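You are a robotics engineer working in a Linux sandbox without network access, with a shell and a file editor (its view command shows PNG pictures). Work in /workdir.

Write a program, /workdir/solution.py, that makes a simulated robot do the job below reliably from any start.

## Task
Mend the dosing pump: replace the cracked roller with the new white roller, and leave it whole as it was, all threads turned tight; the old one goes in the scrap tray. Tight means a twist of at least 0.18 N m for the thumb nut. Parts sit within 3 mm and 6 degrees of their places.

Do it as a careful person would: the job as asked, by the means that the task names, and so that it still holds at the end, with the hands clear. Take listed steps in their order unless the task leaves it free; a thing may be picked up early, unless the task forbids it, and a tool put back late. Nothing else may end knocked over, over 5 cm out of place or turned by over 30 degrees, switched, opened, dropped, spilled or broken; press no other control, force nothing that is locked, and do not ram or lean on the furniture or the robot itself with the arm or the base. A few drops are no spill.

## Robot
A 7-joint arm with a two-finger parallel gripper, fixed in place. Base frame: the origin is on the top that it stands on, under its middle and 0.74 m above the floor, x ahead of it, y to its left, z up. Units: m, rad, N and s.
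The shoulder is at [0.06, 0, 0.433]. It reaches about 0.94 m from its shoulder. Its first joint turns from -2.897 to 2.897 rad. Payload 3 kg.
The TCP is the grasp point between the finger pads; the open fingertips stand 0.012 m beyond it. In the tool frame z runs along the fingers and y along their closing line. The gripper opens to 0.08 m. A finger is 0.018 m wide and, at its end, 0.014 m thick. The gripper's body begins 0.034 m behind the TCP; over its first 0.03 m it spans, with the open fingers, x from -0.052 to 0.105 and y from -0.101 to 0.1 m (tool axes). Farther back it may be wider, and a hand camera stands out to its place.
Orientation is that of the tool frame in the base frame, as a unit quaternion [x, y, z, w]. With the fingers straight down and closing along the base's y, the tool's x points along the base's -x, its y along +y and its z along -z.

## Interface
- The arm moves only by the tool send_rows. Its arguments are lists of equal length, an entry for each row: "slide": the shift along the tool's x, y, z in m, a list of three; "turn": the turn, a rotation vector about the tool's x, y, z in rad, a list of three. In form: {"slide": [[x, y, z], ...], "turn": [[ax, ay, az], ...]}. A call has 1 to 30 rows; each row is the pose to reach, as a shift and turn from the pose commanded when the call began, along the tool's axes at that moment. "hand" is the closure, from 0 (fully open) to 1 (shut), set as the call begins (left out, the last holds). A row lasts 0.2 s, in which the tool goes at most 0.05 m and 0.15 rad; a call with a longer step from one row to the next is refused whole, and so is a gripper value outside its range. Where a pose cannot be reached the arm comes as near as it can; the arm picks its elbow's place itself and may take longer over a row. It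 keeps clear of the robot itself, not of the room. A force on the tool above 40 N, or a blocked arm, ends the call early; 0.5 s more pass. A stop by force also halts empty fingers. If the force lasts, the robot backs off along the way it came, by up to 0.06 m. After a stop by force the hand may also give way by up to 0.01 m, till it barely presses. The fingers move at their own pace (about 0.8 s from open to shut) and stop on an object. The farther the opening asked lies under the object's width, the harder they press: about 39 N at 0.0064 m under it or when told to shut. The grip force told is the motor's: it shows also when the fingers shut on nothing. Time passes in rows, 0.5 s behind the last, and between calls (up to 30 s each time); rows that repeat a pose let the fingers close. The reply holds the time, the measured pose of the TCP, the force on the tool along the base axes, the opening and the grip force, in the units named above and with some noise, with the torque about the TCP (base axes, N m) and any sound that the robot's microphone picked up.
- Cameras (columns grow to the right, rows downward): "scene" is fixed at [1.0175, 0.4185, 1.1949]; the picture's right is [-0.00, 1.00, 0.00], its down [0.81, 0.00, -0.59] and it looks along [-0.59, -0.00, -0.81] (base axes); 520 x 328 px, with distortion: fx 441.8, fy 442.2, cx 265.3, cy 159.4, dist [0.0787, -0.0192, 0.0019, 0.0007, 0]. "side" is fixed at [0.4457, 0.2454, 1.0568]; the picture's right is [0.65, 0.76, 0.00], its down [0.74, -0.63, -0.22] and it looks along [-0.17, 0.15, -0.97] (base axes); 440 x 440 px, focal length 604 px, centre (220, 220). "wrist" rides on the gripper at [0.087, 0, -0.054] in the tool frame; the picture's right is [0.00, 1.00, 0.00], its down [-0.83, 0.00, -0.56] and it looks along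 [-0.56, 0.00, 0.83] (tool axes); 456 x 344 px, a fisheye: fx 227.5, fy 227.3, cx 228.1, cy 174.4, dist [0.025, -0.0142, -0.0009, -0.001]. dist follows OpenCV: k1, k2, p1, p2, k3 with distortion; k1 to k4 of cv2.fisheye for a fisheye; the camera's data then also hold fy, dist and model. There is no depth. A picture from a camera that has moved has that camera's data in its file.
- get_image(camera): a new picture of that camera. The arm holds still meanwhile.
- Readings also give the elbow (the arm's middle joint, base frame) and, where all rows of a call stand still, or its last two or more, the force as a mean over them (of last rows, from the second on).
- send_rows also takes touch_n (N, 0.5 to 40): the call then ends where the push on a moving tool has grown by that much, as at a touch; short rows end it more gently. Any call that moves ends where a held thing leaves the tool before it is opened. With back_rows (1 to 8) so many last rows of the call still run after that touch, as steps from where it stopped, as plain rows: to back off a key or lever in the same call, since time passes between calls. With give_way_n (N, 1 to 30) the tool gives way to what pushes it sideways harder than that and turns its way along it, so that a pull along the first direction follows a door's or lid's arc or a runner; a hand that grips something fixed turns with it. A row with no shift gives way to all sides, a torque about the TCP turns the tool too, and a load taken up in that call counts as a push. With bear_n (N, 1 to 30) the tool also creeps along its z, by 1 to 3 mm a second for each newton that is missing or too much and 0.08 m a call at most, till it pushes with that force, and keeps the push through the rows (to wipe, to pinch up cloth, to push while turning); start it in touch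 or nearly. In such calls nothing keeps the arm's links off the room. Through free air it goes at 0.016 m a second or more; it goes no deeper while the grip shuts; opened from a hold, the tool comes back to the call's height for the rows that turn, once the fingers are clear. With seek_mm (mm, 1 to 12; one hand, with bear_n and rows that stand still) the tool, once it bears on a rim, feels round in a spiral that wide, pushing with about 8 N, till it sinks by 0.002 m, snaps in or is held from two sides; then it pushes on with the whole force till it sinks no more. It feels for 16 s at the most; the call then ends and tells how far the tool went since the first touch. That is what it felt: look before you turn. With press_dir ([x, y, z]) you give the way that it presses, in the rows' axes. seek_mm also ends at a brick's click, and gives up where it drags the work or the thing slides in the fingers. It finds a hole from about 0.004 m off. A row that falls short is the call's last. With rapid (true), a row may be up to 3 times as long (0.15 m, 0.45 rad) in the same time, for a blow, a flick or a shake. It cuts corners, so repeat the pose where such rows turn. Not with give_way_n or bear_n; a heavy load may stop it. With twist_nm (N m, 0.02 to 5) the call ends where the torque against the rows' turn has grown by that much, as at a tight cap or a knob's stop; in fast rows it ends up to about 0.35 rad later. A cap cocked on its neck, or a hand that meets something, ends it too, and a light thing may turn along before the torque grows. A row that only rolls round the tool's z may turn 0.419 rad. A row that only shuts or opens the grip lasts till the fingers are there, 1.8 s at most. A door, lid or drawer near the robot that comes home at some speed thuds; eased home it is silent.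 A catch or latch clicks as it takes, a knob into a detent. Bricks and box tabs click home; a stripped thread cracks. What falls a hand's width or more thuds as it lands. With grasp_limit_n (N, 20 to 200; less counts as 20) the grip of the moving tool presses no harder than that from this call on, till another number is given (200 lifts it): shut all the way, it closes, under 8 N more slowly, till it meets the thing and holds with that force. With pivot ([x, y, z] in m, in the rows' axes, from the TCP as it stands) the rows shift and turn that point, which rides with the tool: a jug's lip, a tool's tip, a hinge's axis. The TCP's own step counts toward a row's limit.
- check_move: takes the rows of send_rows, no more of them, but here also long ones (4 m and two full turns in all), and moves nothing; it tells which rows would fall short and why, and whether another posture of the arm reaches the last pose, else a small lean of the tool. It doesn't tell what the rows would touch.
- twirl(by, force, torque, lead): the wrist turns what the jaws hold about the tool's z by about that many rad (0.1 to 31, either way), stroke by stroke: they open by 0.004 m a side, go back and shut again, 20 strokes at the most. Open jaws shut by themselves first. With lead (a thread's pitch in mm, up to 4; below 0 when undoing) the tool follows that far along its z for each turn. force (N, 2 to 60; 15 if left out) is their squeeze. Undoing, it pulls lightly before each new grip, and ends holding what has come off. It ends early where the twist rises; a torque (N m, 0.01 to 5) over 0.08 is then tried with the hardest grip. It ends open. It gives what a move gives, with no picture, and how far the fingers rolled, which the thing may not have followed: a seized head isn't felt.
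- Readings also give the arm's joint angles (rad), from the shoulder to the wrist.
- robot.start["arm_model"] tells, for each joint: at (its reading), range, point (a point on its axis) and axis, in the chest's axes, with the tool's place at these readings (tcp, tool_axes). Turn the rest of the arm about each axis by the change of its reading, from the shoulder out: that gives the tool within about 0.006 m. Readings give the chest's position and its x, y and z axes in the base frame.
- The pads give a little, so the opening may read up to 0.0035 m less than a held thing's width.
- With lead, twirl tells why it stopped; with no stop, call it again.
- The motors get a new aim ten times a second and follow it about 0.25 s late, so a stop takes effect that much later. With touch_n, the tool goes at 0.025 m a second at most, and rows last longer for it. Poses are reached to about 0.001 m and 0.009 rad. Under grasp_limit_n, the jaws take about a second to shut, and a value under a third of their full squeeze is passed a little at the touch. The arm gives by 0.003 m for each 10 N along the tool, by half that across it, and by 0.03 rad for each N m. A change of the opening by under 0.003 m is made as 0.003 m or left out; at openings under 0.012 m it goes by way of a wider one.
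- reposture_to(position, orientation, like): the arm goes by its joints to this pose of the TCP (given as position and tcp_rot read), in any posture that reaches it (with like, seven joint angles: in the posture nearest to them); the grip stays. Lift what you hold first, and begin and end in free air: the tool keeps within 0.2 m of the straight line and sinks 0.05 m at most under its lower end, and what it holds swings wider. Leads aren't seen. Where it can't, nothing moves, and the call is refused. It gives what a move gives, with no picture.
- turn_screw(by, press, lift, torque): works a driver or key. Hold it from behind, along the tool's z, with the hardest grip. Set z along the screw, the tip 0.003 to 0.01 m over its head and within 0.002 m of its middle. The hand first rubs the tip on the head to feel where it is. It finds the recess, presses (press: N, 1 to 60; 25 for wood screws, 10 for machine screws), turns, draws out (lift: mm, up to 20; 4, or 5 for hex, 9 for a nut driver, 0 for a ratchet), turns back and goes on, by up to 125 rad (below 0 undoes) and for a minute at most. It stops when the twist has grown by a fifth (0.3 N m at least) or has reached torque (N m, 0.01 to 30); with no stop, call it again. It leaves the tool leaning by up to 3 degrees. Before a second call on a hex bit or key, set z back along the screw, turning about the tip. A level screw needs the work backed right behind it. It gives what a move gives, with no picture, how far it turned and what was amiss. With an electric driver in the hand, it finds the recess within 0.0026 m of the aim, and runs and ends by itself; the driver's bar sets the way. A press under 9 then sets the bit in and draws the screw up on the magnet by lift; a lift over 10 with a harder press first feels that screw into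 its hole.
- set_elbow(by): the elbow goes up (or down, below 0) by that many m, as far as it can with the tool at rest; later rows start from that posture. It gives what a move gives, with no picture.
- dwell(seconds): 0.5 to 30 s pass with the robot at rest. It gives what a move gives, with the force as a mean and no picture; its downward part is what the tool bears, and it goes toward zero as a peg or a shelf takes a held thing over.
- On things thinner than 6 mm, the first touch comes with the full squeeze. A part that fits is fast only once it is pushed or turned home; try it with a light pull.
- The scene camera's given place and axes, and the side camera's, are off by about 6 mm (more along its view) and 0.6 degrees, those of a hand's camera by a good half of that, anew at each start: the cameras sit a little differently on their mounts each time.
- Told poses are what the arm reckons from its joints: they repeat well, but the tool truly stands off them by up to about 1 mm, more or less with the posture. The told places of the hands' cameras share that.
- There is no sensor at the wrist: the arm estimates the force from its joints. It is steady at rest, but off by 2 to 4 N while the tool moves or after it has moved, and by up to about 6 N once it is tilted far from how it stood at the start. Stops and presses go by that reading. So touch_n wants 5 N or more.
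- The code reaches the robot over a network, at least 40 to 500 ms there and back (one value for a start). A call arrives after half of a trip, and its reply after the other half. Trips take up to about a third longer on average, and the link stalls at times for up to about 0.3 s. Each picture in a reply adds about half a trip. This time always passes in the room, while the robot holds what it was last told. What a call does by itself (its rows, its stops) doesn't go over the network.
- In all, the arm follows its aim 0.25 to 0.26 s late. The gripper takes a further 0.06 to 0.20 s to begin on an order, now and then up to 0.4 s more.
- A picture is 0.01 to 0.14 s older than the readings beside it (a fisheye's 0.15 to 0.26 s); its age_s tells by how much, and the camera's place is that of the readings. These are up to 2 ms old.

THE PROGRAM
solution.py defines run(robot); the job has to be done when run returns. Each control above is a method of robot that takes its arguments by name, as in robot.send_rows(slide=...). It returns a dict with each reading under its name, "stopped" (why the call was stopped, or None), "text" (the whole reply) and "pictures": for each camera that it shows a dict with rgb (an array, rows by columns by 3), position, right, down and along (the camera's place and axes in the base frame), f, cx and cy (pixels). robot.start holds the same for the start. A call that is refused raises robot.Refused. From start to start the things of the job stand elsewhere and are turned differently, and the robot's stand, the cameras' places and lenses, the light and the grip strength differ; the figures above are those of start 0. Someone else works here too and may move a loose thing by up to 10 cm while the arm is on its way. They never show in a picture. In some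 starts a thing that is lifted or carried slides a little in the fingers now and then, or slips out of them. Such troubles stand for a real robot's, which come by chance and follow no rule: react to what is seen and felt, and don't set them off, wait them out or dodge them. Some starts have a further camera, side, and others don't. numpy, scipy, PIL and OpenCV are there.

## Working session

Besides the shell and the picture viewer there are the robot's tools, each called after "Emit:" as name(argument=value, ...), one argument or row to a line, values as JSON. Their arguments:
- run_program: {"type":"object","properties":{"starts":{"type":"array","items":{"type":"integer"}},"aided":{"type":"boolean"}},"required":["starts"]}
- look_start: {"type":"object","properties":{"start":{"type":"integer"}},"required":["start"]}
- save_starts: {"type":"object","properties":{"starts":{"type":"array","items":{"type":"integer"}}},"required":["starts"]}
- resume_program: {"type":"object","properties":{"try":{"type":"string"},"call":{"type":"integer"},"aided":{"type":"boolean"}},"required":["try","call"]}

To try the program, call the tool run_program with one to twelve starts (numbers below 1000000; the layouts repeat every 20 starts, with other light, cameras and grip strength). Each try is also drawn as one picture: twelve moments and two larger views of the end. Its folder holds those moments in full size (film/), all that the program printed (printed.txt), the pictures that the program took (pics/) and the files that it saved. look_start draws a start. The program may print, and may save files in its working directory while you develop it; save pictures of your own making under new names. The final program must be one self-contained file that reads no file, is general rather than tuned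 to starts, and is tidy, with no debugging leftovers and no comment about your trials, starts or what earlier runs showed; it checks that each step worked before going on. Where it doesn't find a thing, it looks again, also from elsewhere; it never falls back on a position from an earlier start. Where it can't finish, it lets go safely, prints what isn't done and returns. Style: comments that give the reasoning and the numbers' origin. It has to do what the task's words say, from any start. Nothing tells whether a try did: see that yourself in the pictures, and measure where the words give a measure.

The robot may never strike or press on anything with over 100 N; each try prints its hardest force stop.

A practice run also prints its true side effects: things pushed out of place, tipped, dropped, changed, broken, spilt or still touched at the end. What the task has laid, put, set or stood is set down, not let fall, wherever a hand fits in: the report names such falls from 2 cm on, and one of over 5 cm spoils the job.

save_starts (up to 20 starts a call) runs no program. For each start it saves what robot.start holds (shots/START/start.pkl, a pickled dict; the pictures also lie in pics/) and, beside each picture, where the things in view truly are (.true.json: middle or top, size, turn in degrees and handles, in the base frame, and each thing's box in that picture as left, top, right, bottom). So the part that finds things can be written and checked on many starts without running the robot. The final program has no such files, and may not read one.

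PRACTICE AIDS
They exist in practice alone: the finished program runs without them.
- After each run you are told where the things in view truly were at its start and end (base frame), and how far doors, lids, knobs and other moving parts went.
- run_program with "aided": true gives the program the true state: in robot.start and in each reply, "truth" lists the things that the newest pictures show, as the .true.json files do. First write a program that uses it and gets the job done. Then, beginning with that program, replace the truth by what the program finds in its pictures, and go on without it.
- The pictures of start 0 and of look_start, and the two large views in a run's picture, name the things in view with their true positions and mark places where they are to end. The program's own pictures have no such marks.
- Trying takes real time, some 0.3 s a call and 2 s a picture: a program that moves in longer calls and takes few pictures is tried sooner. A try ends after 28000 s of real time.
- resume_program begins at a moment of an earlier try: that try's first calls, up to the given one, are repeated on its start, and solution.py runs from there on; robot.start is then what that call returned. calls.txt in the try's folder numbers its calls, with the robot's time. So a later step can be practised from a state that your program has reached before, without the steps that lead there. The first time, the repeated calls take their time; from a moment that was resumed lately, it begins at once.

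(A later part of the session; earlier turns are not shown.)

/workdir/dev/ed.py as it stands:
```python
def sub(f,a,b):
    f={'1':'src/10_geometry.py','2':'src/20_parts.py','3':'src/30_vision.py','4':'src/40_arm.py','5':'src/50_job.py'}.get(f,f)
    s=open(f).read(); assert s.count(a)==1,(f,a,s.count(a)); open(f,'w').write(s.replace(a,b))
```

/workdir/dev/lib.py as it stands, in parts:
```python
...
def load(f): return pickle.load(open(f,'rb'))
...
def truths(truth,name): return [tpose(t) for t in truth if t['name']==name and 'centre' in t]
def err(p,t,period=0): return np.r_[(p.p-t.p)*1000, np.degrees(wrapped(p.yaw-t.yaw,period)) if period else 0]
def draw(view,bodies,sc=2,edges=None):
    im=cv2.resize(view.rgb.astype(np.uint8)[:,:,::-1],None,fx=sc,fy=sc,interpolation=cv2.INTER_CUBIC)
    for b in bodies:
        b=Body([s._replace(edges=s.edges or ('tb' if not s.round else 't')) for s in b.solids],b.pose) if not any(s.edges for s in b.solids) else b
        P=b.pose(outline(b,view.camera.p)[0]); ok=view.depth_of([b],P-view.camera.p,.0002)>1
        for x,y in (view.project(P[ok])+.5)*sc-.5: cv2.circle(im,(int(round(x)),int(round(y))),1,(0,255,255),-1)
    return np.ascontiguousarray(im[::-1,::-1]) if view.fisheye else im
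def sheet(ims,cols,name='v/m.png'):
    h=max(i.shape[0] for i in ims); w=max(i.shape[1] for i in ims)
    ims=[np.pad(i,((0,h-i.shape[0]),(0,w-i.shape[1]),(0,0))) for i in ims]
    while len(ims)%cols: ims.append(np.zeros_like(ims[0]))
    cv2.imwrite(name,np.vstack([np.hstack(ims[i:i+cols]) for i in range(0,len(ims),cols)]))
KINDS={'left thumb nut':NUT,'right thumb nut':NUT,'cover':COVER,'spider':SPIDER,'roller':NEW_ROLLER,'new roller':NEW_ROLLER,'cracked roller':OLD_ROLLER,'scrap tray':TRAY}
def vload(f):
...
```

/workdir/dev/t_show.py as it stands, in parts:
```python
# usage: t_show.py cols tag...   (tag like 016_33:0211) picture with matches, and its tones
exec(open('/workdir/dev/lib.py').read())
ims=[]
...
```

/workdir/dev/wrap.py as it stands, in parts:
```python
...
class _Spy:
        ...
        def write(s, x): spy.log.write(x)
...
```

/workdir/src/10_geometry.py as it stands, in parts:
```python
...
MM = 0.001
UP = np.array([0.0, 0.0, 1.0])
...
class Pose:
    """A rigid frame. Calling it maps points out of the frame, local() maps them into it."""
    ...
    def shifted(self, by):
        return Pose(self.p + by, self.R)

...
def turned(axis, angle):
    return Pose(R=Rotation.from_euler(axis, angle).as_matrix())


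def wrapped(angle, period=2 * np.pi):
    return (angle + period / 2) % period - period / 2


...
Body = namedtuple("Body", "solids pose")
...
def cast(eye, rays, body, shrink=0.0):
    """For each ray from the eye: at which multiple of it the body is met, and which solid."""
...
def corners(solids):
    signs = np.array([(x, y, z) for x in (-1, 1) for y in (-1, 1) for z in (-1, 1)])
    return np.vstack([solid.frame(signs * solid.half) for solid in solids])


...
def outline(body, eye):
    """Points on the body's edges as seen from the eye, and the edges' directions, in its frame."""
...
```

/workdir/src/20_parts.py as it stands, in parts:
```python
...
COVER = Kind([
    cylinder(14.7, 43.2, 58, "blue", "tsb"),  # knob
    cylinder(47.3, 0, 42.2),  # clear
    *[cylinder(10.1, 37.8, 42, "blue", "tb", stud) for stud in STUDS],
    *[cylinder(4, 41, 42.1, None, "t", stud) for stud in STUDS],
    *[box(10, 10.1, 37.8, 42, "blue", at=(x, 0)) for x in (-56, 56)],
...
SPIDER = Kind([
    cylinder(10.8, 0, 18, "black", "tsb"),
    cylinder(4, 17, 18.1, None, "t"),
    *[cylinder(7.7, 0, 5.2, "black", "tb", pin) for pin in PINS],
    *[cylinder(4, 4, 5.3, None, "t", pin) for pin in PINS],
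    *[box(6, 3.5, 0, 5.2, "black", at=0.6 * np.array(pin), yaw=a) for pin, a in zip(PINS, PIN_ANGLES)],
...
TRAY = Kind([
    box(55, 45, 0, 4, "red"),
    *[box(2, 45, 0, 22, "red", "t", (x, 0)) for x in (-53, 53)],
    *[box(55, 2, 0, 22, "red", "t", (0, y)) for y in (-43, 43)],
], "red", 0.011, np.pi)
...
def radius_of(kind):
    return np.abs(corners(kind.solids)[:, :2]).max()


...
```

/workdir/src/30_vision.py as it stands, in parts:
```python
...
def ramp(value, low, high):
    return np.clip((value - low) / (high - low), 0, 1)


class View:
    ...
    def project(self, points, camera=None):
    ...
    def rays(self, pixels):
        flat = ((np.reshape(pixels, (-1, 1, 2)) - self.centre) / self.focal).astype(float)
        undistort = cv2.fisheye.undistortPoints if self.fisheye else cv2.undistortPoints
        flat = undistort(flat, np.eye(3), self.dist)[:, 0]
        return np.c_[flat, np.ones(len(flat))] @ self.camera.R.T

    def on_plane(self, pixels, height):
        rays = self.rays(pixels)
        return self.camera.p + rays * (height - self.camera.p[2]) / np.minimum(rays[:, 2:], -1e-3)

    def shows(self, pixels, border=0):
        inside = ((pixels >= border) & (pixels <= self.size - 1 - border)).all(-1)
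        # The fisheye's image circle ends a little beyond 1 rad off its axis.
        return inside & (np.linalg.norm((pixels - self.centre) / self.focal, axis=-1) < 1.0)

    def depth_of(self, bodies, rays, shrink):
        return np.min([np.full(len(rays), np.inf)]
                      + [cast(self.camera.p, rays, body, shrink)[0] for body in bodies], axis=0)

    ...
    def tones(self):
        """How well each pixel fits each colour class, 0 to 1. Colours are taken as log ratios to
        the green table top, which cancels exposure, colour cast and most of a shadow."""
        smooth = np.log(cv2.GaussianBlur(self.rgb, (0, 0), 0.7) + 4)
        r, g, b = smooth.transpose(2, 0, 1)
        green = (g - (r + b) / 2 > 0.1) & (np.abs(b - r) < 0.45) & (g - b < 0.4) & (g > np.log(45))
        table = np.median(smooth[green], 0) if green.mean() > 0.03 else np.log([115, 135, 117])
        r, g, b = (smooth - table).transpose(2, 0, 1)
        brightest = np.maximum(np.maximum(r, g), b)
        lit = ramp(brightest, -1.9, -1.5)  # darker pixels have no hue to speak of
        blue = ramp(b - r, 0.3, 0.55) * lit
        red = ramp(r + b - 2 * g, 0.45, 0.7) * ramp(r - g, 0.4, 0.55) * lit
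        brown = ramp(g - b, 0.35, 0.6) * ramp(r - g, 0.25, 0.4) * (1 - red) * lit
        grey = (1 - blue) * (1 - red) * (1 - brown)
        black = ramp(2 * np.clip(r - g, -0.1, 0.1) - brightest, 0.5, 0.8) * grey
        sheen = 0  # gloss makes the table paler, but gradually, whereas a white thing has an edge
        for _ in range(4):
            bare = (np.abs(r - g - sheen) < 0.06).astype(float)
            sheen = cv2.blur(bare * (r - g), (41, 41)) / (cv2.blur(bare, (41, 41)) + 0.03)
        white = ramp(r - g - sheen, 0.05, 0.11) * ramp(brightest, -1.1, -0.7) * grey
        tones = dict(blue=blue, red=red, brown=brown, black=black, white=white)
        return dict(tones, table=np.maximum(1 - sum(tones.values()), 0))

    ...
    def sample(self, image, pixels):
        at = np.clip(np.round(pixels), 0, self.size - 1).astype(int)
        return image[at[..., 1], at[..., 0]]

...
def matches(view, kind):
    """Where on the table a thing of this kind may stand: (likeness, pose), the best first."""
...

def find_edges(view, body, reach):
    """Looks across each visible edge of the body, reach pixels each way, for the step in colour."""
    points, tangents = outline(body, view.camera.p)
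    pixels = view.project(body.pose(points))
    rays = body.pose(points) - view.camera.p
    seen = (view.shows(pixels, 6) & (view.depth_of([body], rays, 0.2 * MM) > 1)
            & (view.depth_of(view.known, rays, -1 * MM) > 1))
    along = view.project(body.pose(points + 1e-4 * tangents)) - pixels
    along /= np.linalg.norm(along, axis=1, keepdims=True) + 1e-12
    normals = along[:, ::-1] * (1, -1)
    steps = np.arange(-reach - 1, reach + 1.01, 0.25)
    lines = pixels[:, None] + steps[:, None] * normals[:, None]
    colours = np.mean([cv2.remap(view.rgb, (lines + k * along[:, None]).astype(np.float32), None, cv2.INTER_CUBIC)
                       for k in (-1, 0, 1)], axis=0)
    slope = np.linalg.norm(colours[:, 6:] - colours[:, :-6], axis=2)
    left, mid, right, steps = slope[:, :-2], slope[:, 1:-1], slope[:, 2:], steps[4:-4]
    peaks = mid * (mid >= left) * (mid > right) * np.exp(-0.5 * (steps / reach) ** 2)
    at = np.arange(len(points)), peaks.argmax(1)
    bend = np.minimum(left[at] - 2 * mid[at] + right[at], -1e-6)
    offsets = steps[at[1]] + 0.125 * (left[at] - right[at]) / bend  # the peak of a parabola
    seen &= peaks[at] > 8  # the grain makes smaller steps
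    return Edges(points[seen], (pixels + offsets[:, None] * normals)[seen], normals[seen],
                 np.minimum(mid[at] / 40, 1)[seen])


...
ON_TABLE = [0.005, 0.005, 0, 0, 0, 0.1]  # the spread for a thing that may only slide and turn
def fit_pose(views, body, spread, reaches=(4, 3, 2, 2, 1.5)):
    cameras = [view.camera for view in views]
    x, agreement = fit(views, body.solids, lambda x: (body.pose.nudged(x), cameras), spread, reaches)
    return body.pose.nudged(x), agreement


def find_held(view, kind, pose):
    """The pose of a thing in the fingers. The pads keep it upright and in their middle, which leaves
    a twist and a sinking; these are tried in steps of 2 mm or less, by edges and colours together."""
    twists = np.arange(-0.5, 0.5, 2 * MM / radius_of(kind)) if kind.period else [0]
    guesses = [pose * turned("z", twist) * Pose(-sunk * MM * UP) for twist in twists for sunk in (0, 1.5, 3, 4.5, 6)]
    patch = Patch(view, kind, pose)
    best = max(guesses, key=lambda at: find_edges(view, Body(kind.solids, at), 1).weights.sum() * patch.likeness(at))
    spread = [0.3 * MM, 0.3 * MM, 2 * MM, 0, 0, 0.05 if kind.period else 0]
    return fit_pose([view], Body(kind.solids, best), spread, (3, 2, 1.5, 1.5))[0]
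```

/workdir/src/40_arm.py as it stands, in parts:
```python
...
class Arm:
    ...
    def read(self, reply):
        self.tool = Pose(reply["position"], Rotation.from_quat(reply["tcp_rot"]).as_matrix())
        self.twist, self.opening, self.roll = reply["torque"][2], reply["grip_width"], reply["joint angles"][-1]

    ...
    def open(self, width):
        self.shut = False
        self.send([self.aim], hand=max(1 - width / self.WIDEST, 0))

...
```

View /workdir/v/m.png

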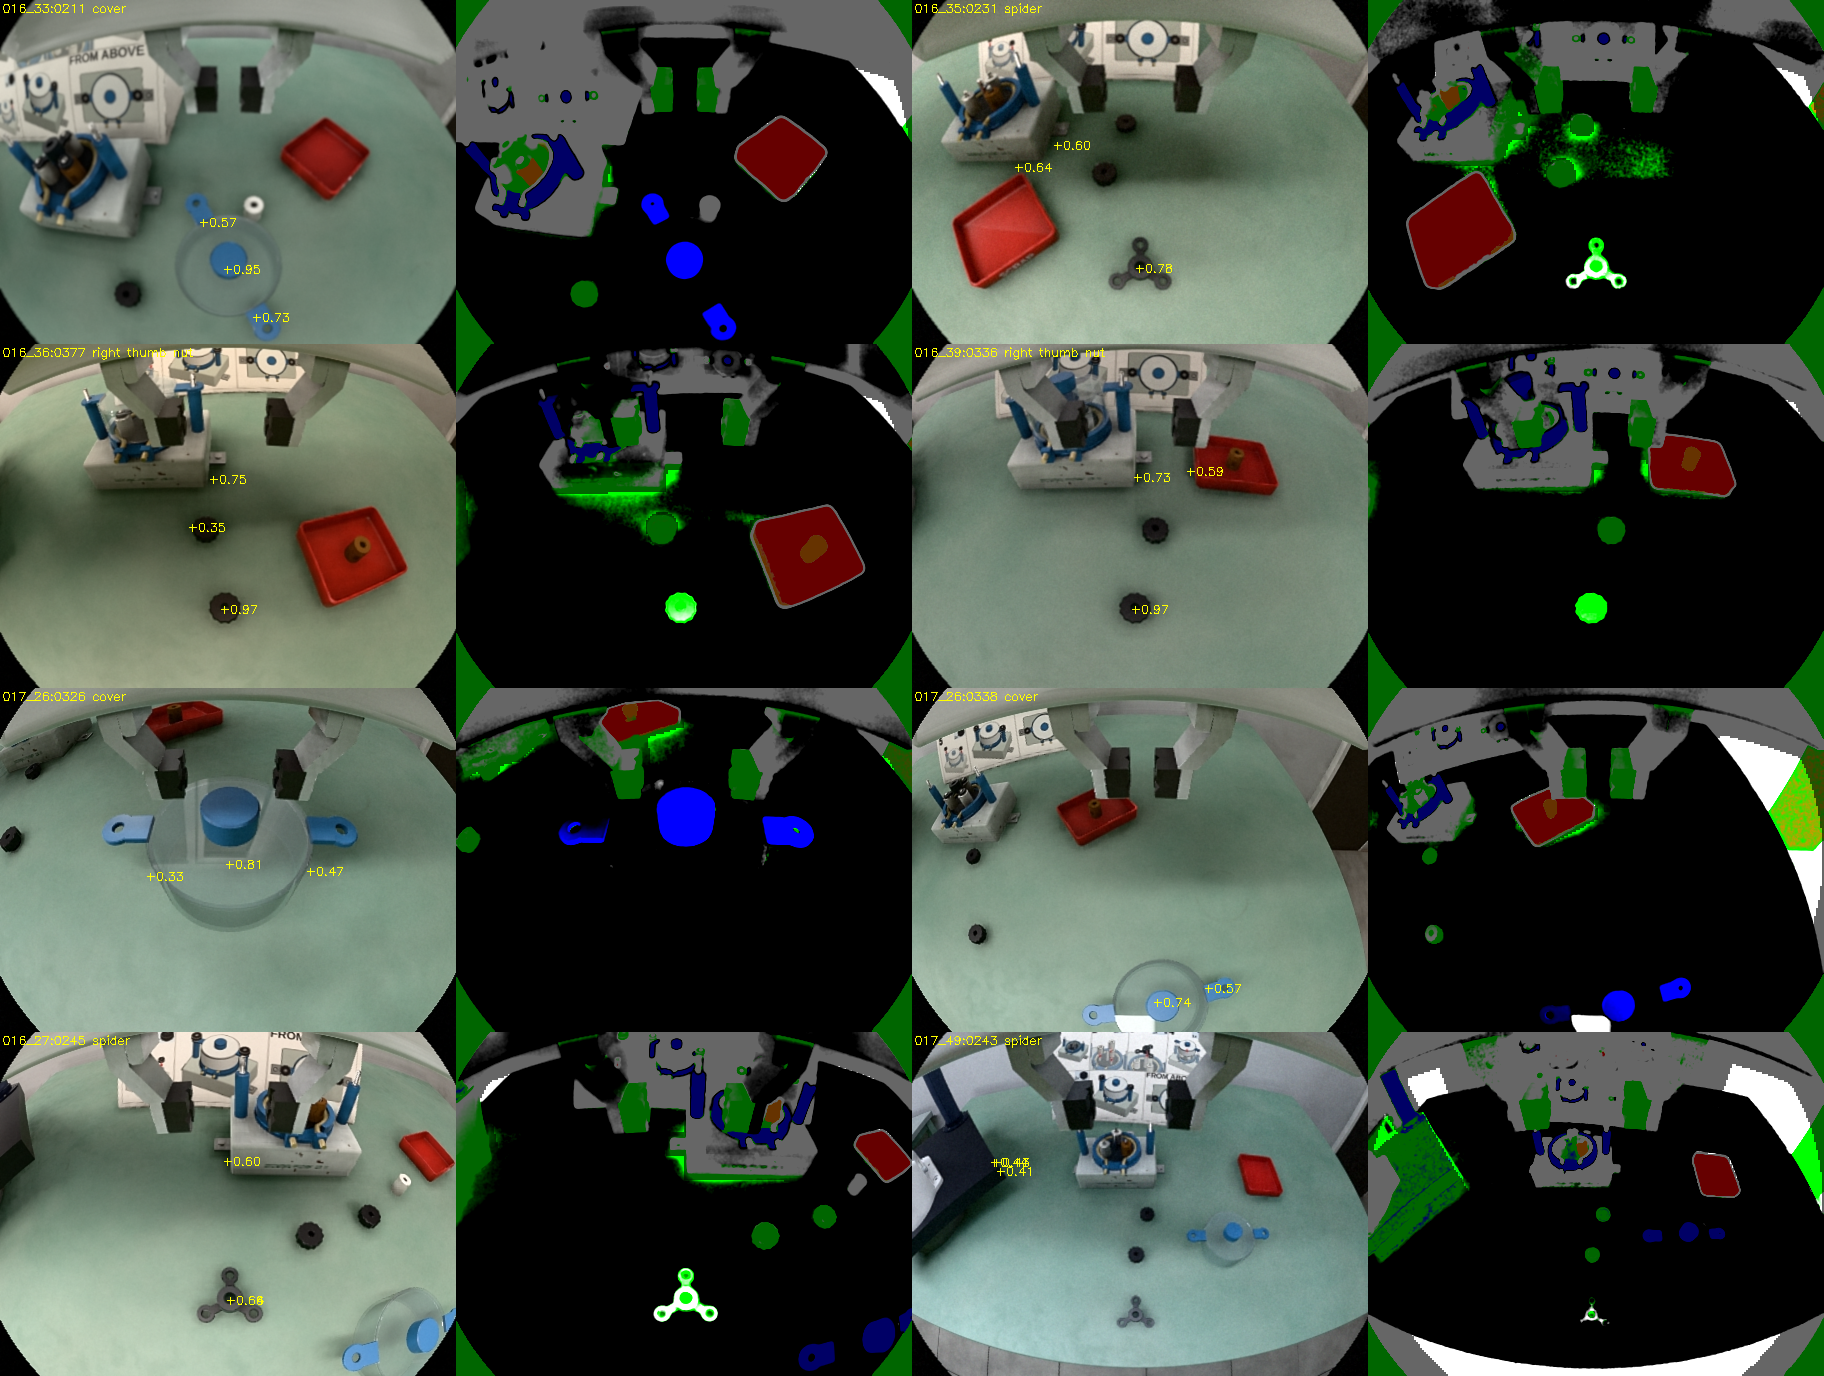

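```bash
cd /workdir && cat > dev/t_pix.py <<'E'
exec(open('/workdir/dev/lib.py').read())
N={'cover':'pump cover','spider':'roller spider','new roller':'white roller','cracked roller':'cracked roller'}
rng=np.random.default_rng(0); D={}
fs=sorted(sum([glob.glob(f'runs/{a}*/v*.pkl') for a in sys.argv[1:]],[])); fs=[f for f in fs if '016_start34' not in f]
for fi,f in enumerate(fs):
    v=vload(f)
    if not v.kind or not v.pose or v.kind is TRAY: continue
    T=truths(v.d['truth'] or [],N.get(v.name,'thumb nut'))
    if not T: continue
    t=min(T,key=lambda q:np.linalg.norm(q.p-v.pose.p))
    if np.linalg.norm(t.p-v.pose.p)>.004 or v.kind.period and abs(wrapped(t.yaw-v.pose.yaw,v.kind.period))>.06: continue
    pose=fit_pose([v],Body(v.kind.solids,v.pose),ON_TABLE)[0]
    sm=cv2.GaussianBlur(v.rgb,(0,0),.7); s=np.log(sm+4); r,g,b=s.transpose(2,0,1)
    green = (g - (r + b) / 2 > 0.1) & (np.abs(b - r) < 0.45) & (g - b < 0.4) & (g > np.log(45))
    table=np.median(sm[green],0)
    loc=(cv2.blur(sm*green[...,None],(81,81))+.03*table)/(cv2.blur(green*1.,(81,81))+.03)[...,None]
    px=np.dstack(np.meshgrid(*[np.arange(n) for n in v.size])).astype(float); rays=v.rays(px)
    e=v.project(pose(corners(v.kind.solids))); near=((px>=e.min(0)-4)&(px<=e.max(0)+4)).all(-1).ravel()
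    d,w=cast(v.camera.p,rays[near],Body(v.kind.solids,pose)); ok=np.array([bool(s.tone) for s in v.kind.solids]+[False])[w]&(d<v.depth_of(v.known,rays[near],-.001))
    m=np.zeros(len(rays),np.uint8); m[near]=ok; m=cv2.erode(m.reshape(px.shape[:2]),np.ones((3,3)))>0
    P=v.on_plane(px,0); tb=v.unexplained&~near.reshape(m.shape)&(np.linalg.norm(P-v.pump.p,axis=1)<.22).reshape(m.shape)
    tb=cv2.erode(tb.astype(np.uint8),np.ones((3,3)))>0
    for k,mm,n in ((v.kind.tone,m,60),('table',tb,600 if all(q for n,q in v.d['parts'] if n=='new roller') else 0)):
        i=np.flatnonzero(mm)
        if len(i) and n:
            i=rng.choice(i,n); D.setdefault(k,[]).append(np.c_[sm.reshape(-1,3)[i],np.tile(table,(n,1)),loc.reshape(-1,3)[i],np.full(n,fi)])
pickle.dump(({k:np.vstack(v) for k,v in D.items()},fs),open('dev/pix.pkl','wb'))
E
cat > dev/t_pix2.py <<'E'
exec(open('/workdir/dev/lib.py').read())
D,fs=load('dev/pix.pkl'); C=dict(table=(0,200,0),black=(255,0,255),white=(255,255,255),blue=(255,120,0),brown=(0,128,255))
def plot(fx,fy,xr,yr,title):
    im=np.zeros((450,600,3))
    for k,a in D.items():
        h=np.histogram2d(fy(a),fx(a),(150,200),(yr,xr))[0][::-1]; h=np.kron(np.minimum(np.log1p(h)/3+.15*(h>0),1),np.ones((3,3)))
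        im+=h[...,None]*C[k]
    im=np.clip(im,0,255).astype(np.uint8)
    for x in np.linspace(*xr,9): X=int((x-xr[0])/(xr[1]-xr[0])*599); cv2.line(im,(X,0),(X,449),(70,70,70)); cv2.putText(im,f'{x:.1f}',(X,445),0,.4,(0,255,255))
    for y in np.linspace(*yr,9): Y=int((yr[1]-y)/(yr[1]-yr[0])*449); cv2.line(im,(0,Y),(599,Y),(70,70,70)); cv2.putText(im,f'{y:.2f}',(0,Y),0,.4,(0,255,255))
    cv2.putText(im,title,(100,15),0,.5,(0,255,255)); return im
R=lambda a,o=4,k=3: np.log(a[:,:3]+o)-np.log(a[:,k:k+3]+o)
L=lambda a:R(a).max(1); LL=lambda a:R(a,4,6).max(1)
sheet([plot(L,lambda a:R(a)@[.5,-1,.5],(-3,1),(-.3,.5),'L, M'),plot(LL,lambda a:R(a,4,6)@[.5,-1,.5],(-3,1),(-.3,.5),'local L, local M'),
       plot(L,lambda a:R(a)@[-1,0,1],(-3,1),(-.4,1.2),'L, b-r'),plot(L,lambda a:R(a,40)@[-1,0,1],(-3,1),(-.4,1.2),'L, b-r offset 40')],2)
E
python dev/t_pix.py 015 016 017 && python dev/t_pix2.py
```

```text
(no output)
```

View /workdir/v/m.png

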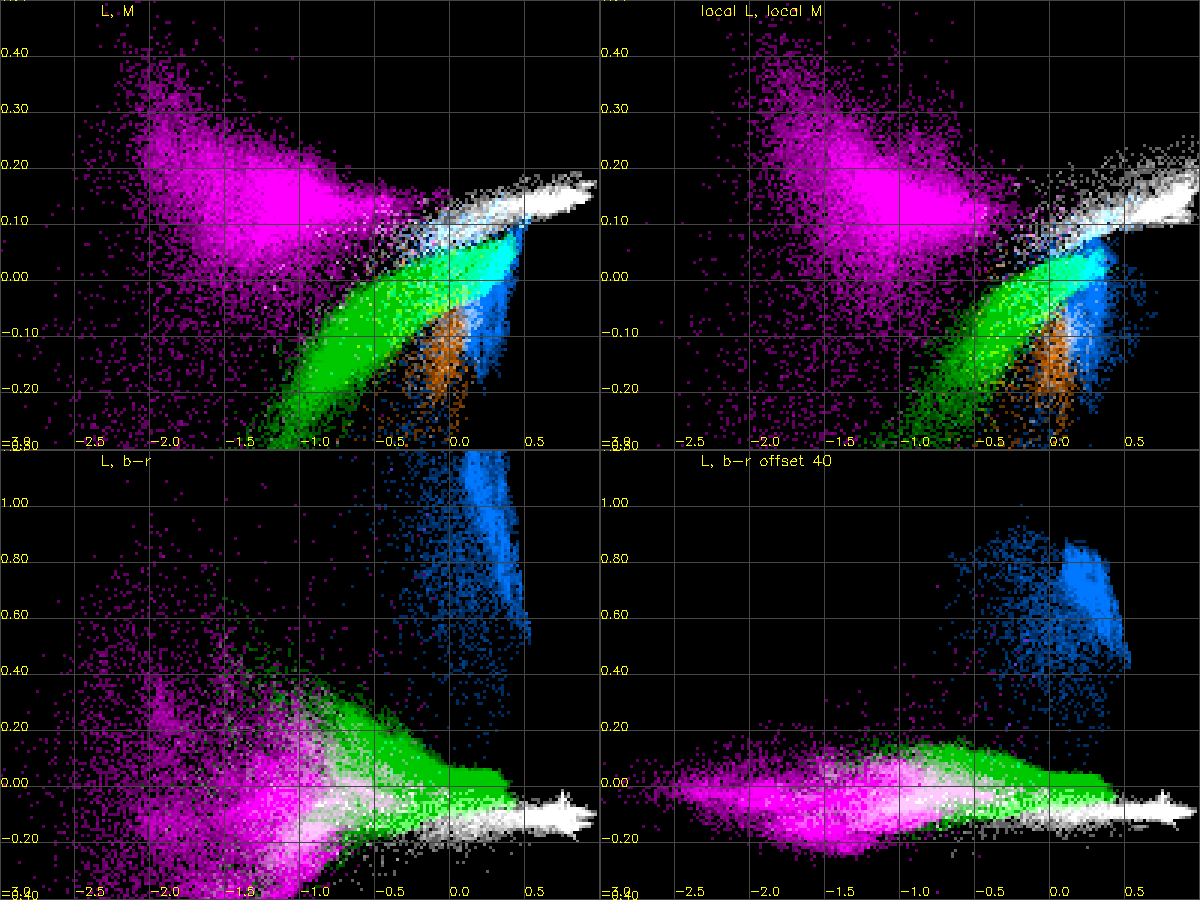

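```bash
cd /workdir && cp -r src dev/src_v2 && cat dev/ed.py && python - <<'E'
exec(open('dev/ed.py').read())
sub('3',"blue = ramp(b - r, 0.3, 0.55) * lit","blue = ramp(b - r + brightest / 4, 0.2, 0.4) * lit")
sub('3',"        black = ramp(2 * np.clip(r - g, -0.1, 0.1) - brightest, 0.5, 0.8) * grey\n","""        # A shadow on the table is dark but stays green; black plastic in a glare is pale but isn't green.
        black = ramp(6 * np.clip((r + b) / 2 - g, -0.12, 0.12) - brightest, 0.65, 0.95) * grey
""")
E
python dev/t_all.py 015 016 017; cat dev/t_pump.py | head -30; ls shots | tr '\n' ' '
```

```text
def sub(f,a,b):
    f={'1':'src/10_geometry.py','2':'src/20_parts.py','3':'src/30_vision.py','4':'src/40_arm.py','5':'src/50_job.py'}.get(f,f)
    s=open(f).read(); assert s.count(a)==1,(f,a,s.count(a)); open(f,'w').write(s.replace(a,b))
false cover 56 med 0.54 worst 0.75@016_33:0211 0.74@016_39:0210 0.68@016_33:0330
false spider 88 med 0.0 worst 0.35@017_50:0243 0.35@017_50:0295 0.3@016_37:0292
false tray 102 med 0.0 worst 0.0@015_25:0026 0.0@015_25:0251 0.0@015_25:0261
false nut 144 med 0.0 worst 0.0@015_25:0108 0.0@015_25:0185 0.0@015_25:0201
false roller 65 med 0.0 worst 0.0@015_25:0029 0.0@015_25:0264 0.0@015_28:0030
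seat roller 25 med 1.0 worst 1.0@015_25:0241 1.0@015_28:0245 1.0@015_31:0240
seat cover 48 med 0.85 worst 0.83@016_31:0194 0.83@016_31:0346 0.83@016_33:0348
seat spider 47 med 1.0 worst 0.93@017_49:0220 0.96@016_37:0316 0.98@017_50:0317
seat nut 90 med 1.0 worst 0.89@015_31:0115 0.89@016_31:0115 0.91@017_48:0487
seat roller 24 med 1.0 worst 1.0@015_25:0286 1.0@015_28:0316 1.0@016_27:0298
still cover 10 med 1.0 worst 0.93@017_26:0326 1.0@017_26:0346 1.0@017_35:0348
still spider 10 med 1.0 worst 1.0@017_26:0291 1.0@017_34:0300 1.0@017_35:0312
still nut 16 med 1.0 worst 1.0@017_35:0372 1.0@017_35:0470 1.0@017_36:0335
still roller 14 med 1.0 worst 1.0@017_26:0266 1.0@017_34:0274 1.0@017_35:0265
stilld cover 10 med 0.37 worst 1.12@017_26:0326 0.81@017_35:0348 0.68@017_48:0340
stilld spider 10 med 0.42 worst 0.69@017_34:0300 0.67@017_50:0300 0.59@017_62:0293
stilld nut 16 med 0.39 worst 0.9@017_40:0339 0.83@017_48:0472 0.79@017_50:0448
stilld roller 14 med 0.71 worst 1.19@017_62:0272 1.08@017_35:0288 1.06@017_34:0274
true0 cover 53 med 0.96 worst 0.0@017_26:0338 0.0@017_26:0341 0.95@016_31:0216
true0 spider 52 med 0.9 worst 0.83@015_28:0319 0.84@015_28:0239 0.86@016_33:0238
true0 tray 102 med 0.99 worst 0.97@016_31:0278 0.97@016_31:0571 0.98@015_25:0537
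true0 nut 142 med 0.92 worst 0.86@015_28:0189 0.86@015_28:0367 0.86@016_36:0109
true0 roller 63 med 0.96 worst 0.93@016_27:0276 0.93@017_35:0283 0.94@015_28:0030
true1 spider 1 med 0.66 worst 0.66@017_49:0243
exec(open('dev/lib.py').read())
for s in sorted(int(f.split('/')[1]) for f in glob.glob('shots/*/start.pkl')):
    d=load(f'shots/{s}/start.pkl'); T=truths(json.load(open(f'shots/{s}/pics/000_scene.true.json'))['things'],'pump cover')[0].at_height(0); out=f'{s:3d}'
    for c,p in d['pictures'].items():
        t0=time.time(); v=View(p,known=[Body(hand_solids(.08),Pose(d['position'],Rotation.from_quat(d['tcp_rot']).as_matrix()))]); M=matches(v,SHUT_PUMP)
        good=[m for m in M if np.linalg.norm(m[1].p-T.p)<.04]; bad=[m[0] for m in M if np.linalg.norm(m[1].p-T.p)>=.04]
        out+=f' | {c} '+(f'{good[0][0]:.2f} '+' '.join(f'{x:4.0f}' for x in err(good[0][1],T,np.pi)[[0,1,3]]) if good else ' '*19)+f' bad {max(bad+[0]):.2f} {time.time()-t0:.1f}s'
    print(out)
0 1 10 11 12 13 14 15 16 17 18 19 2 25 27 3 31 4 41 43 44 45 46 47 5 51 53 6 61 63 64 65 66 67 7 71 8 85 86 9 
```

```bash
cd /workdir && python dev/t_pump.py | sed -E 's/ [0-9.]+s//g; s/ +/ /g' | awk -F'|' '{print $1 $2 $3}' | paste - - | cut -c1-200; python - <<'E'
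exec(open('dev/lib.py').read())
for n in (338,341):
    v=vload(f'runs/017_start26/v0{n}.pkl'); t=truths(v.d['truth'],'pump cover')[0]; print(t.p,v.tool.p,[(round(s,2),err(p,t,np.pi)) for s,p in matches(v,COVER)],np.linalg.norm(t.p-v.pump.p))
E
```

```text
 0  scene 0.83 -19 2 -1 bad 0.23  wrist bad 0.00 	 1  scene 0.83 6 -6 0 bad 0.23  wrist 0.90 11 7 -1 bad 0.29 
 2  scene 0.86 4 -15 0 bad 0.28  wrist 0.87 2 -3 -1 bad 0.32 	 3  scene 0.83 11 16 0 bad 0.37  wrist 0.85 4 1 1 bad 0.19 
 4  scene 0.73 -12 -27 1 bad 0.14  wrist 0.78 1 -4 0 bad 0.44 	 5  scene 0.91 -1 -2 0 bad 0.40  wrist 0.87 -2 -2 0 bad 0.24 
 6  scene 0.73 -12 -5 0 bad 0.23  wrist 0.78 2 -0 -1 bad 0.47 	 7  scene 0.86 7 12 1 bad 0.28  wrist 0.75 -3 -0 -1 bad 0.42 
 8  scene 0.83 -6 -1 1 bad 0.20  wrist 0.84 1 1 0 bad 0.39 	 9  scene 0.84 1 -15 -1 bad 0.18  wrist 0.85 1 -1 1 bad 0.39 
 10  scene 0.87 6 20 0 bad 0.20  wrist 0.87 2 -1 -0 bad 0.17 	 11  scene 0.84 9 -9 1 bad 0.23  wrist 0.85 5 1 0 bad 0.29 
 12  scene 0.90 -10 -1 1 bad 0.28  wrist bad 0.00 	 13  scene 0.84 -8 2 0 bad 0.35  wrist 0.89 2 -1 0 bad 0.33 
 14  scene 0.86 16 -1 0 bad 0.22  wrist bad 0.00 	 15  scene 0.80 11 -6 0 bad 0.30  wrist 0.85 1 -3 0 bad 0.39 
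 16  scene 0.81 -9 -14 1 bad 0.23  wrist bad 0.00 	 17  scene 0.84 -2 -4 -1 bad 0.28  wrist 0.85 -6 4 -1 bad 0.32 
 18  scene 0.90 14 2 0 bad 0.22  wrist bad 0.47 	 19  scene 0.86 3 -5 0 bad 0.39  wrist 0.77 -3 -5 1 bad 0.37 
 25  scene 0.83 -4 -0 -3 bad 0.27  wrist 0.84 6 5 0 bad 0.65 	 27  scene 0.84 -13 -8 0 bad 0.24  wrist bad 0.00 
 31  scene 0.83 7 -14 -1 bad 0.27  wrist 0.86 15 3 -3 bad 0.24 	 41  scene 0.77 8 9 1 bad 0.28  wrist 0.83 -3 -3 -1 bad 0.33 
 43  scene 0.85 -1 -14 0 bad 0.21  wrist 0.90 -4 -5 0 bad 0.34 	 44  scene 0.85 -9 -9 -1 bad 0.17  wrist 0.88 2 -4 -1 bad 0.32 
 45  scene 0.91 1 12 -1 bad 0.25  wrist bad 0.00 	 46  scene 0.83 10 -3 0 bad 0.26  wrist 0.90 4 -5 -1 bad 0.42 
 47  scene 0.92 0 2 -1 bad 0.31  wrist 0.85 1 -1 -1 bad 0.39 	 51  scene 0.74 -6 -9 0 bad 0.24  wrist 0.86 13 -1 -3 bad 0.15 
 53  scene 0.85 10 7 -1 bad 0.15  wrist 0.85 6 -4 0 bad 0.32 	 61  scene 0.81 -26 1 -1 bad 0.27  wrist 0.80 3 -2 -2 bad 0.21 
 63  scene 0.83 -2 3 -1 bad 0.20  wrist 0.88 5 5 0 bad 0.21 	 64  scene 0.86 -1 -3 1 bad 0.17  wrist 0.77 1 -4 1 bad 0.16 
 65  scene 0.78 -34 -14 -1 bad 0.28  wrist 0.42 26 -18 30 bad 0.24 	 66  scene 0.82 -7 -12 1 bad 0.14  wrist 0.84 -6 2 0 bad 0.32 
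 67  scene 0.83 -3 -10 0 bad 0.29  wrist 0.89 -5 -3 0 bad 0.33 	 71  scene 0.82 1 23 0 bad 0.24  wrist 0.84 -3 2 -2 bad 0.16 
 85  scene 0.89 -17 -0 0 bad 0.24  wrist 0.91 6 2 0 bad 0.30 	 86  scene 0.86 -25 6 -3 bad 0.20  wrist 0.82 -4 -3 -1 bad 0.43 
[0.62 0.47 0.  ] [0.53 0.52 0.22] [(np.float64(0.96), array([ 0.34,  0.08,  0.  , -0.3 ])), (np.float64(0.59), array([31.39, 51.16,  0.  ,  4.  ])), (np.float64(0.58), array([-33.73, -47.64,   0.  ,  -3.16]))] 0.44504070050578015
[0.62 0.47 0.  ] [0.58 0.5  0.24] [(np.float64(0.98), array([-0.22,  0.14,  0.  , -0.3 ])), (np.float64(0.6), array([-33.43, -48.69,   0.  ,   2.57])), (np.float64(0.57), array([33.76, 48.63,  0.  , -3.84]))] 0.44504070050578015
```

```bash
cd /workdir && cat > dev/t_hold.py <<'E'
exec(open('/workdir/dev/lib.py').read())
N={'cover':'pump cover','spider':'roller spider'}; R={}; rng=np.random.default_rng(0)
for f in sorted(sum([glob.glob(f'runs/{a}*/v*.pkl') for a in sys.argv[1:]],[])):
    if '016_start34' in f: continue
    p=load(f)
    if p['held'] is None or p['parts'][p['held']][0] not in N: continue
    n=p['parts'][p['held']][0]; k=KINDS[n]; T=truths(p['truth'] or [],N[n])
    if not T: continue
    v=vload(f)
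    if p['at']!=p['held']: v.known.pop()
    sup=v.tool*v.hold; true=Pose([*sup.p[:2],T[0].p[2]])*turned('z',T[0].yaw)
    for tw,sk in ((0,0),(rng.uniform(-.3,.3),rng.uniform(0,.004))):
        got=find_held(v,k,true*turned('z',tw)*Pose([0,0,sk])); e=err(got,true,k.period)
        R.setdefault((n,p['at']==p['held']),[]).append((round(abs(e[3]),1),round(e[2],1),f[5:-4]))
for k,v in R.items(): v.sort(reverse=True); print(k,len(v),'z',np.percentile([x[1] for x in v],[0,50,100]),' '.join(f'{a}/{b}@{c}' for a,b,c in v[:4]))
E
python dev/t_hold.py 015 016 017
```

```text
('cover', False) 66 z [-0.1   1.05  2.2 ] 4.6/0.5@017_start49/v0204 4.2/0.3@015_start25/v0201 4.1/0.1@015_start25/v0201 2.4/-0.1@015_start25/v0204
('cover', True) 74 z [-2.8   1.15  2.  ] 5.8/-2.8@015_start28/v0208 2.6/0.4@015_start25/v0328 2.1/0.4@017_start62/v0323 1.5/1.2@016_start38/v0362
('spider', False) 84 z [-2.8  0.5  2. ] 9.2/0.7@016_start39/v0225 6.4/-1.1@017_start52/v0241 4.8/-0.4@017_start62/v0229 4.5/-0.1@017_start62/v0232
('spider', True) 84 z [-2.9   0.55  2.3 ] 5.9/-0.6@015_start25/v0229 5.6/0.4@016_start35/v0225 4.7/-0.5@016_start38/v0334 3.3/0.2@016_start44/v0331
```

```bash
cd /workdir && cat > dev/t_h2.py <<'E'
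exec(open('/workdir/dev/lib.py').read())
N={'cover':'pump cover','spider':'roller spider'}; ims=[]
for tag in sys.argv[1:]:
    f=f'runs/{tag}.pkl'; p=load(f); n=p['parts'][p['held']][0]; k=KINDS[n]; T=truths(p['truth'],N[n]); v=vload(f)
    if p['at']!=p['held']: v.known.pop()
    sup=v.tool*v.hold; got=find_held(v,k,sup); print(tag,err(sup,T[0],k.period),err(got,T[0],k.period),[t['tilt'] for t in p['truth'] if t['name']==N[n]],p['st'][:20])
    sc=3 if k is SPIDER else 1.2
    im=draw(v,[Body(k.solids,got)],sc); x,y=((v.size-1-v.project(sup(k.top*.5*UP)))*sc).astype(int)
    ims.append(im[max(y-130,0):y+150,max(x-220,0):x+220])
sheet(ims,4)
E
python dev/t_h2.py 017_start49/v0204 015_start25/v0201 015_start28/v0208 015_start25/v0328 016_start39/v0225 017_start52/v0241 017_start62/v0229 015_start25/v0229 016_start35/v0225 016_start38/v0334 017_start34/v0311 017_start34/v0315
```

```text
017_start49/v0204 [-0.95  0.26  0.9   0.23] [-0.59  0.29  1.35  0.28] [0] park>look_down_on>lo
015_start25/v0201 [-0.38  0.25  0.7  -0.06] [-0.3   0.36  1.64 -0.07] [0] park>notice_moves>lo
015_start28/v0208 [ 0.15  0.18  0.8  -0.08] [ 0.18  0.15  1.62 -0.04] [0] park>set_down>check_
015_start25/v0328 [-0.32  1.1   0.3   0.29] [-0.33  0.75  1.67  0.06] [0] install>slip_on>chec
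016_start39/v0225 [0.12 0.29 0.5  0.17] [ 0.32  0.29  0.79 -0.06] [0] park>look_down_on>lo
017_start52/v0241 [-0.1  -0.36 -0.5   0.03] [ -0.12  -0.54  -4.72 -14.75] [0] park>notice_moves>lo
017_start62/v0229 [ 0.16 -0.06  0.    0.06] [ 0.38  0.08 -0.29 -4.83] [0] park>notice_moves>lo
015_start25/v0229 [-0.41  0.31  0.4   0.02] [-0.25  0.54  0.85 -2.35] [0] park>set_down>check_
016_start35/v0225 [-0.24  0.76  0.7   0.29] [-0.11  0.66  0.42 -5.55] [0] park>set_down>check_
016_start38/v0334 [ 0.3  -0.87  0.6   0.01] [ 0.25 -0.96  1.26 -0.84] [0] install>slip_on>chec
017_start34/v0311 [ 0.4   0.32 -2.24 -0.07] [ 0.3   0.31 -8.17 22.19] [0] install>slip_on>has_
017_start34/v0315 [ 0.59  0.1  -8.07 22.32] [ 0.84  0.02 -7.8  22.25] [0] install>slip_on>has_
```

View /workdir/v/m.png

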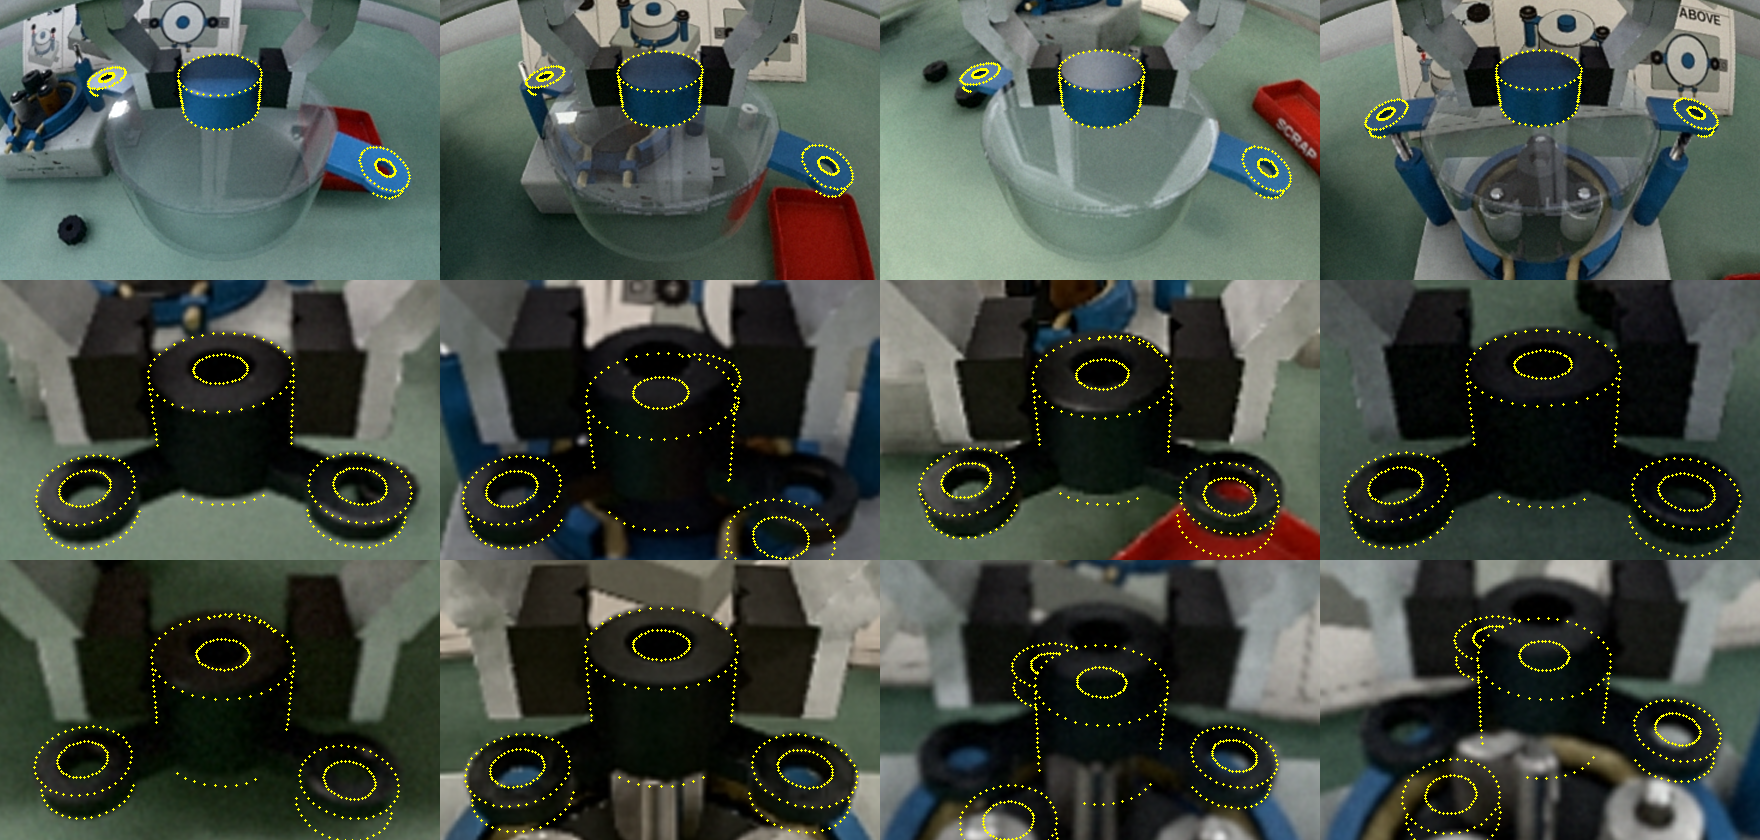

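```bash
cd /workdir && python - <<'E'
exec(open('dev/ed.py').read())
s=open('src/30_vision.py').read()
i=s.index('def find_held')
s=s[:i]+'''def find_held(view, kind, pose):
    """The pose of a thing in the fingers. The pads keep it upright and in their middle, which leaves
    a twist and a sinking; all of these are tried, in steps of about a pixel, for the clearest outline."""
    smooth = np.log(cv2.GaussianBlur(view.rgb, (0, 0), SG) + OF)  # so that dark edges count too
    slopes = np.stack(np.gradient(smooth, axis=(1, 0)), -1)
    sinkings = MM * np.arange(-2, 5, 0.5)[:, None] * UP
    found = []
    for twist in np.arange(-0.4, 0.4, 0.5 * MM / radius_of(kind)):
        body = Body(kind.solids, pose * turned("z", twist))
        points, tangents = outline(body, view.camera.p)
        seen = in_sight(view, body, points)
        pixels, ahead = (view.project(body.pose(at[seen]) - sinkings[:, None]) for at in (points, points + 1e-4 * tangents))
        steps = np.linalg.norm(view.sample(slopes, pixels) @ across(ahead - pixels)[..., None], axis=(2, 3))
        scores = np.minimum(steps, SA).mean(1)
        found.append((scores.max(), body.pose.shifted(-sinkings[scores.argmax()])))
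    return max(found, key=lambda match: match[0])[1]
'''
s=s.replace('''def find_edges(view, body, reach):''','''def in_sight(view, body, points):
    """Which of these points of the body are in the picture, and hidden neither by it nor by others."""
    rays = body.pose(points) - view.camera.p
    return (view.shows(view.project(body.pose(points)), 6) & (view.depth_of([body], rays, 0.2 * MM) > 1)
            & (view.depth_of(view.known, rays, -1 * MM) > 1))


def across(along):
    return along[..., ::-1] * (1, -1) / (np.linalg.norm(along, axis=-1, keepdims=True) + 1e-12)


def find_edges(view, body, reach):''')
s=s.replace('''    rays = body.pose(points) - view.camera.p
    seen = (view.shows(pixels, 6) & (view.depth_of([body], rays, 0.2 * MM) > 1)
            & (view.depth_of(view.known, rays, -1 * MM) > 1))
    along = view.project(body.pose(points + 1e-4 * tangents)) - pixels
    along /= np.linalg.norm(along, axis=1, keepdims=True) + 1e-12
    normals = along[:, ::-1] * (1, -1)
''','''    normals = across(view.project(body.pose(points + 1e-4 * tangents)) - pixels)
    along = across(normals)
''')
s=s.replace("    seen &= peaks[at] > 8  # the grain","    seen = in_sight(view, body, points) & (peaks[at] > 8)  # the grain")
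open('src/30_vision.py','w').write(s)
sub('dev/t_hold.py',"N={'cover'","import os; SG,OF,SA=eval(os.environ.get('P','0,0,0'))\nN={'cover'")
E
for p in "1,10,0.06" "1,10,0.12" "1,30,0.05" "0.7,10,0.1"; do echo $p; P=$p python dev/t_hold.py 015 016 017 | sed 's/start//g'; done
```

```text
1,10,0.06
('cover', False) 66 z [0.  0.9 2.2] 1.1/0.5@016_27/v0208 1.0/0.4@017_54/v0211 0.8/1.5@017_26/v0207 0.8/1.0@017_26/v0207
('cover', True) 74 z [-0.5  0.8  3.2] 1.2/3.2@016_38/v0362 1.1/1.5@016_42/v0205 0.8/0.9@016_35/v0364 0.8/0.5@016_31/v0340
('spider', False) 84 z [-0.5  0.5  2. ] 4.2/0.0@017_54/v0237 3.4/0.2@017_54/v0237 3.3/0.5@017_34/v0230 2.4/1.5@016_37/v0229
('spider', True) 84 z [-0.8   0.75  2.  ] 3.9/1.0@017_48/v0322 3.8/1.1@015_25/v0303 3.7/1.2@017_48/v0326 3.3/0.5@017_62/v0301
1,10,0.12
('cover', False) 66 z [0.  1.  2.2] 0.8/1.5@016_36/v0205 0.8/1.0@017_26/v0207 0.8/1.0@017_26/v0207 0.8/1.0@016_37/v0205
('cover', True) 74 z [-0.4  1.   3.2] 1.2/2.6@016_35/v0203 0.8/3.2@016_38/v0362 0.8/1.4@016_27/v0211 0.8/1.0@016_37/v0208
('spider', False) 84 z [-0.4  0.7  2. ] 4.2/0.5@017_54/v0237 3.4/0.2@017_54/v0237 2.4/1.5@016_39/v0225 2.4/0.5@017_54/v0240
('spider', True) 84 z [-0.5  0.8  2. ] 3.9/1.0@017_48/v0322 3.9/0.8@017_48/v0322 3.3/0.5@017_62/v0301 3.0/1.5@017_34/v0315
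1,30,0.05
('cover', False) 66 z [-0.2  1.   2.2] 1.1/0.5@016_27/v0208 1.0/0.4@017_54/v0211 0.8/1.5@017_26/v0207 0.8/1.0@017_26/v0207
('cover', True) 74 z [-0.5  0.8  3.2] 1.2/3.2@016_38/v0362 1.1/1.5@016_42/v0205 0.8/0.5@015_28/v0358 0.8/0.4@016_27/v0211
('spider', False) 84 z [-0.5  0.6  2. ] 4.2/0.0@017_54/v0237 3.4/0.2@017_54/v0237 2.4/0.5@017_54/v0240 2.3/0.5@016_42/v0224
('spider', True) 84 z [-0.5  0.7  2. ] 5.3/0.6@017_34/v0311 4.8/1.0@016_33/v0320 4.2/0.5@017_34/v0315 3.9/1.0@017_48/v0322
0.7,10,0.1
('cover', False) 66 z [0.  1.  2.2] 1.2/1.6@016_27/v0208 0.8/1.0@017_26/v0207 0.8/1.0@017_26/v0207 0.8/1.0@016_37/v0205
('cover', True) 74 z [-0.4  1.   3.2] 1.2/1.5@017_26/v0356 0.8/1.0@016_37/v0208 0.8/0.9@016_27/v0211 0.7/2.0@016_38/v0362
('spider', False) 84 z [-0.1  0.7  2. ] 2.4/0.5@017_62/v0223 2.4/0.5@017_54/v0240 2.4/0.5@017_54/v0237 2.4/0.5@017_34/v0230
('spider', True) 84 z [-0.3  1.   2. ] 3.9/1.3@017_48/v0322 3.9/1.0@017_48/v0322 3.0/1.5@017_34/v0315 2.9/1.4@017_34/v0315
```

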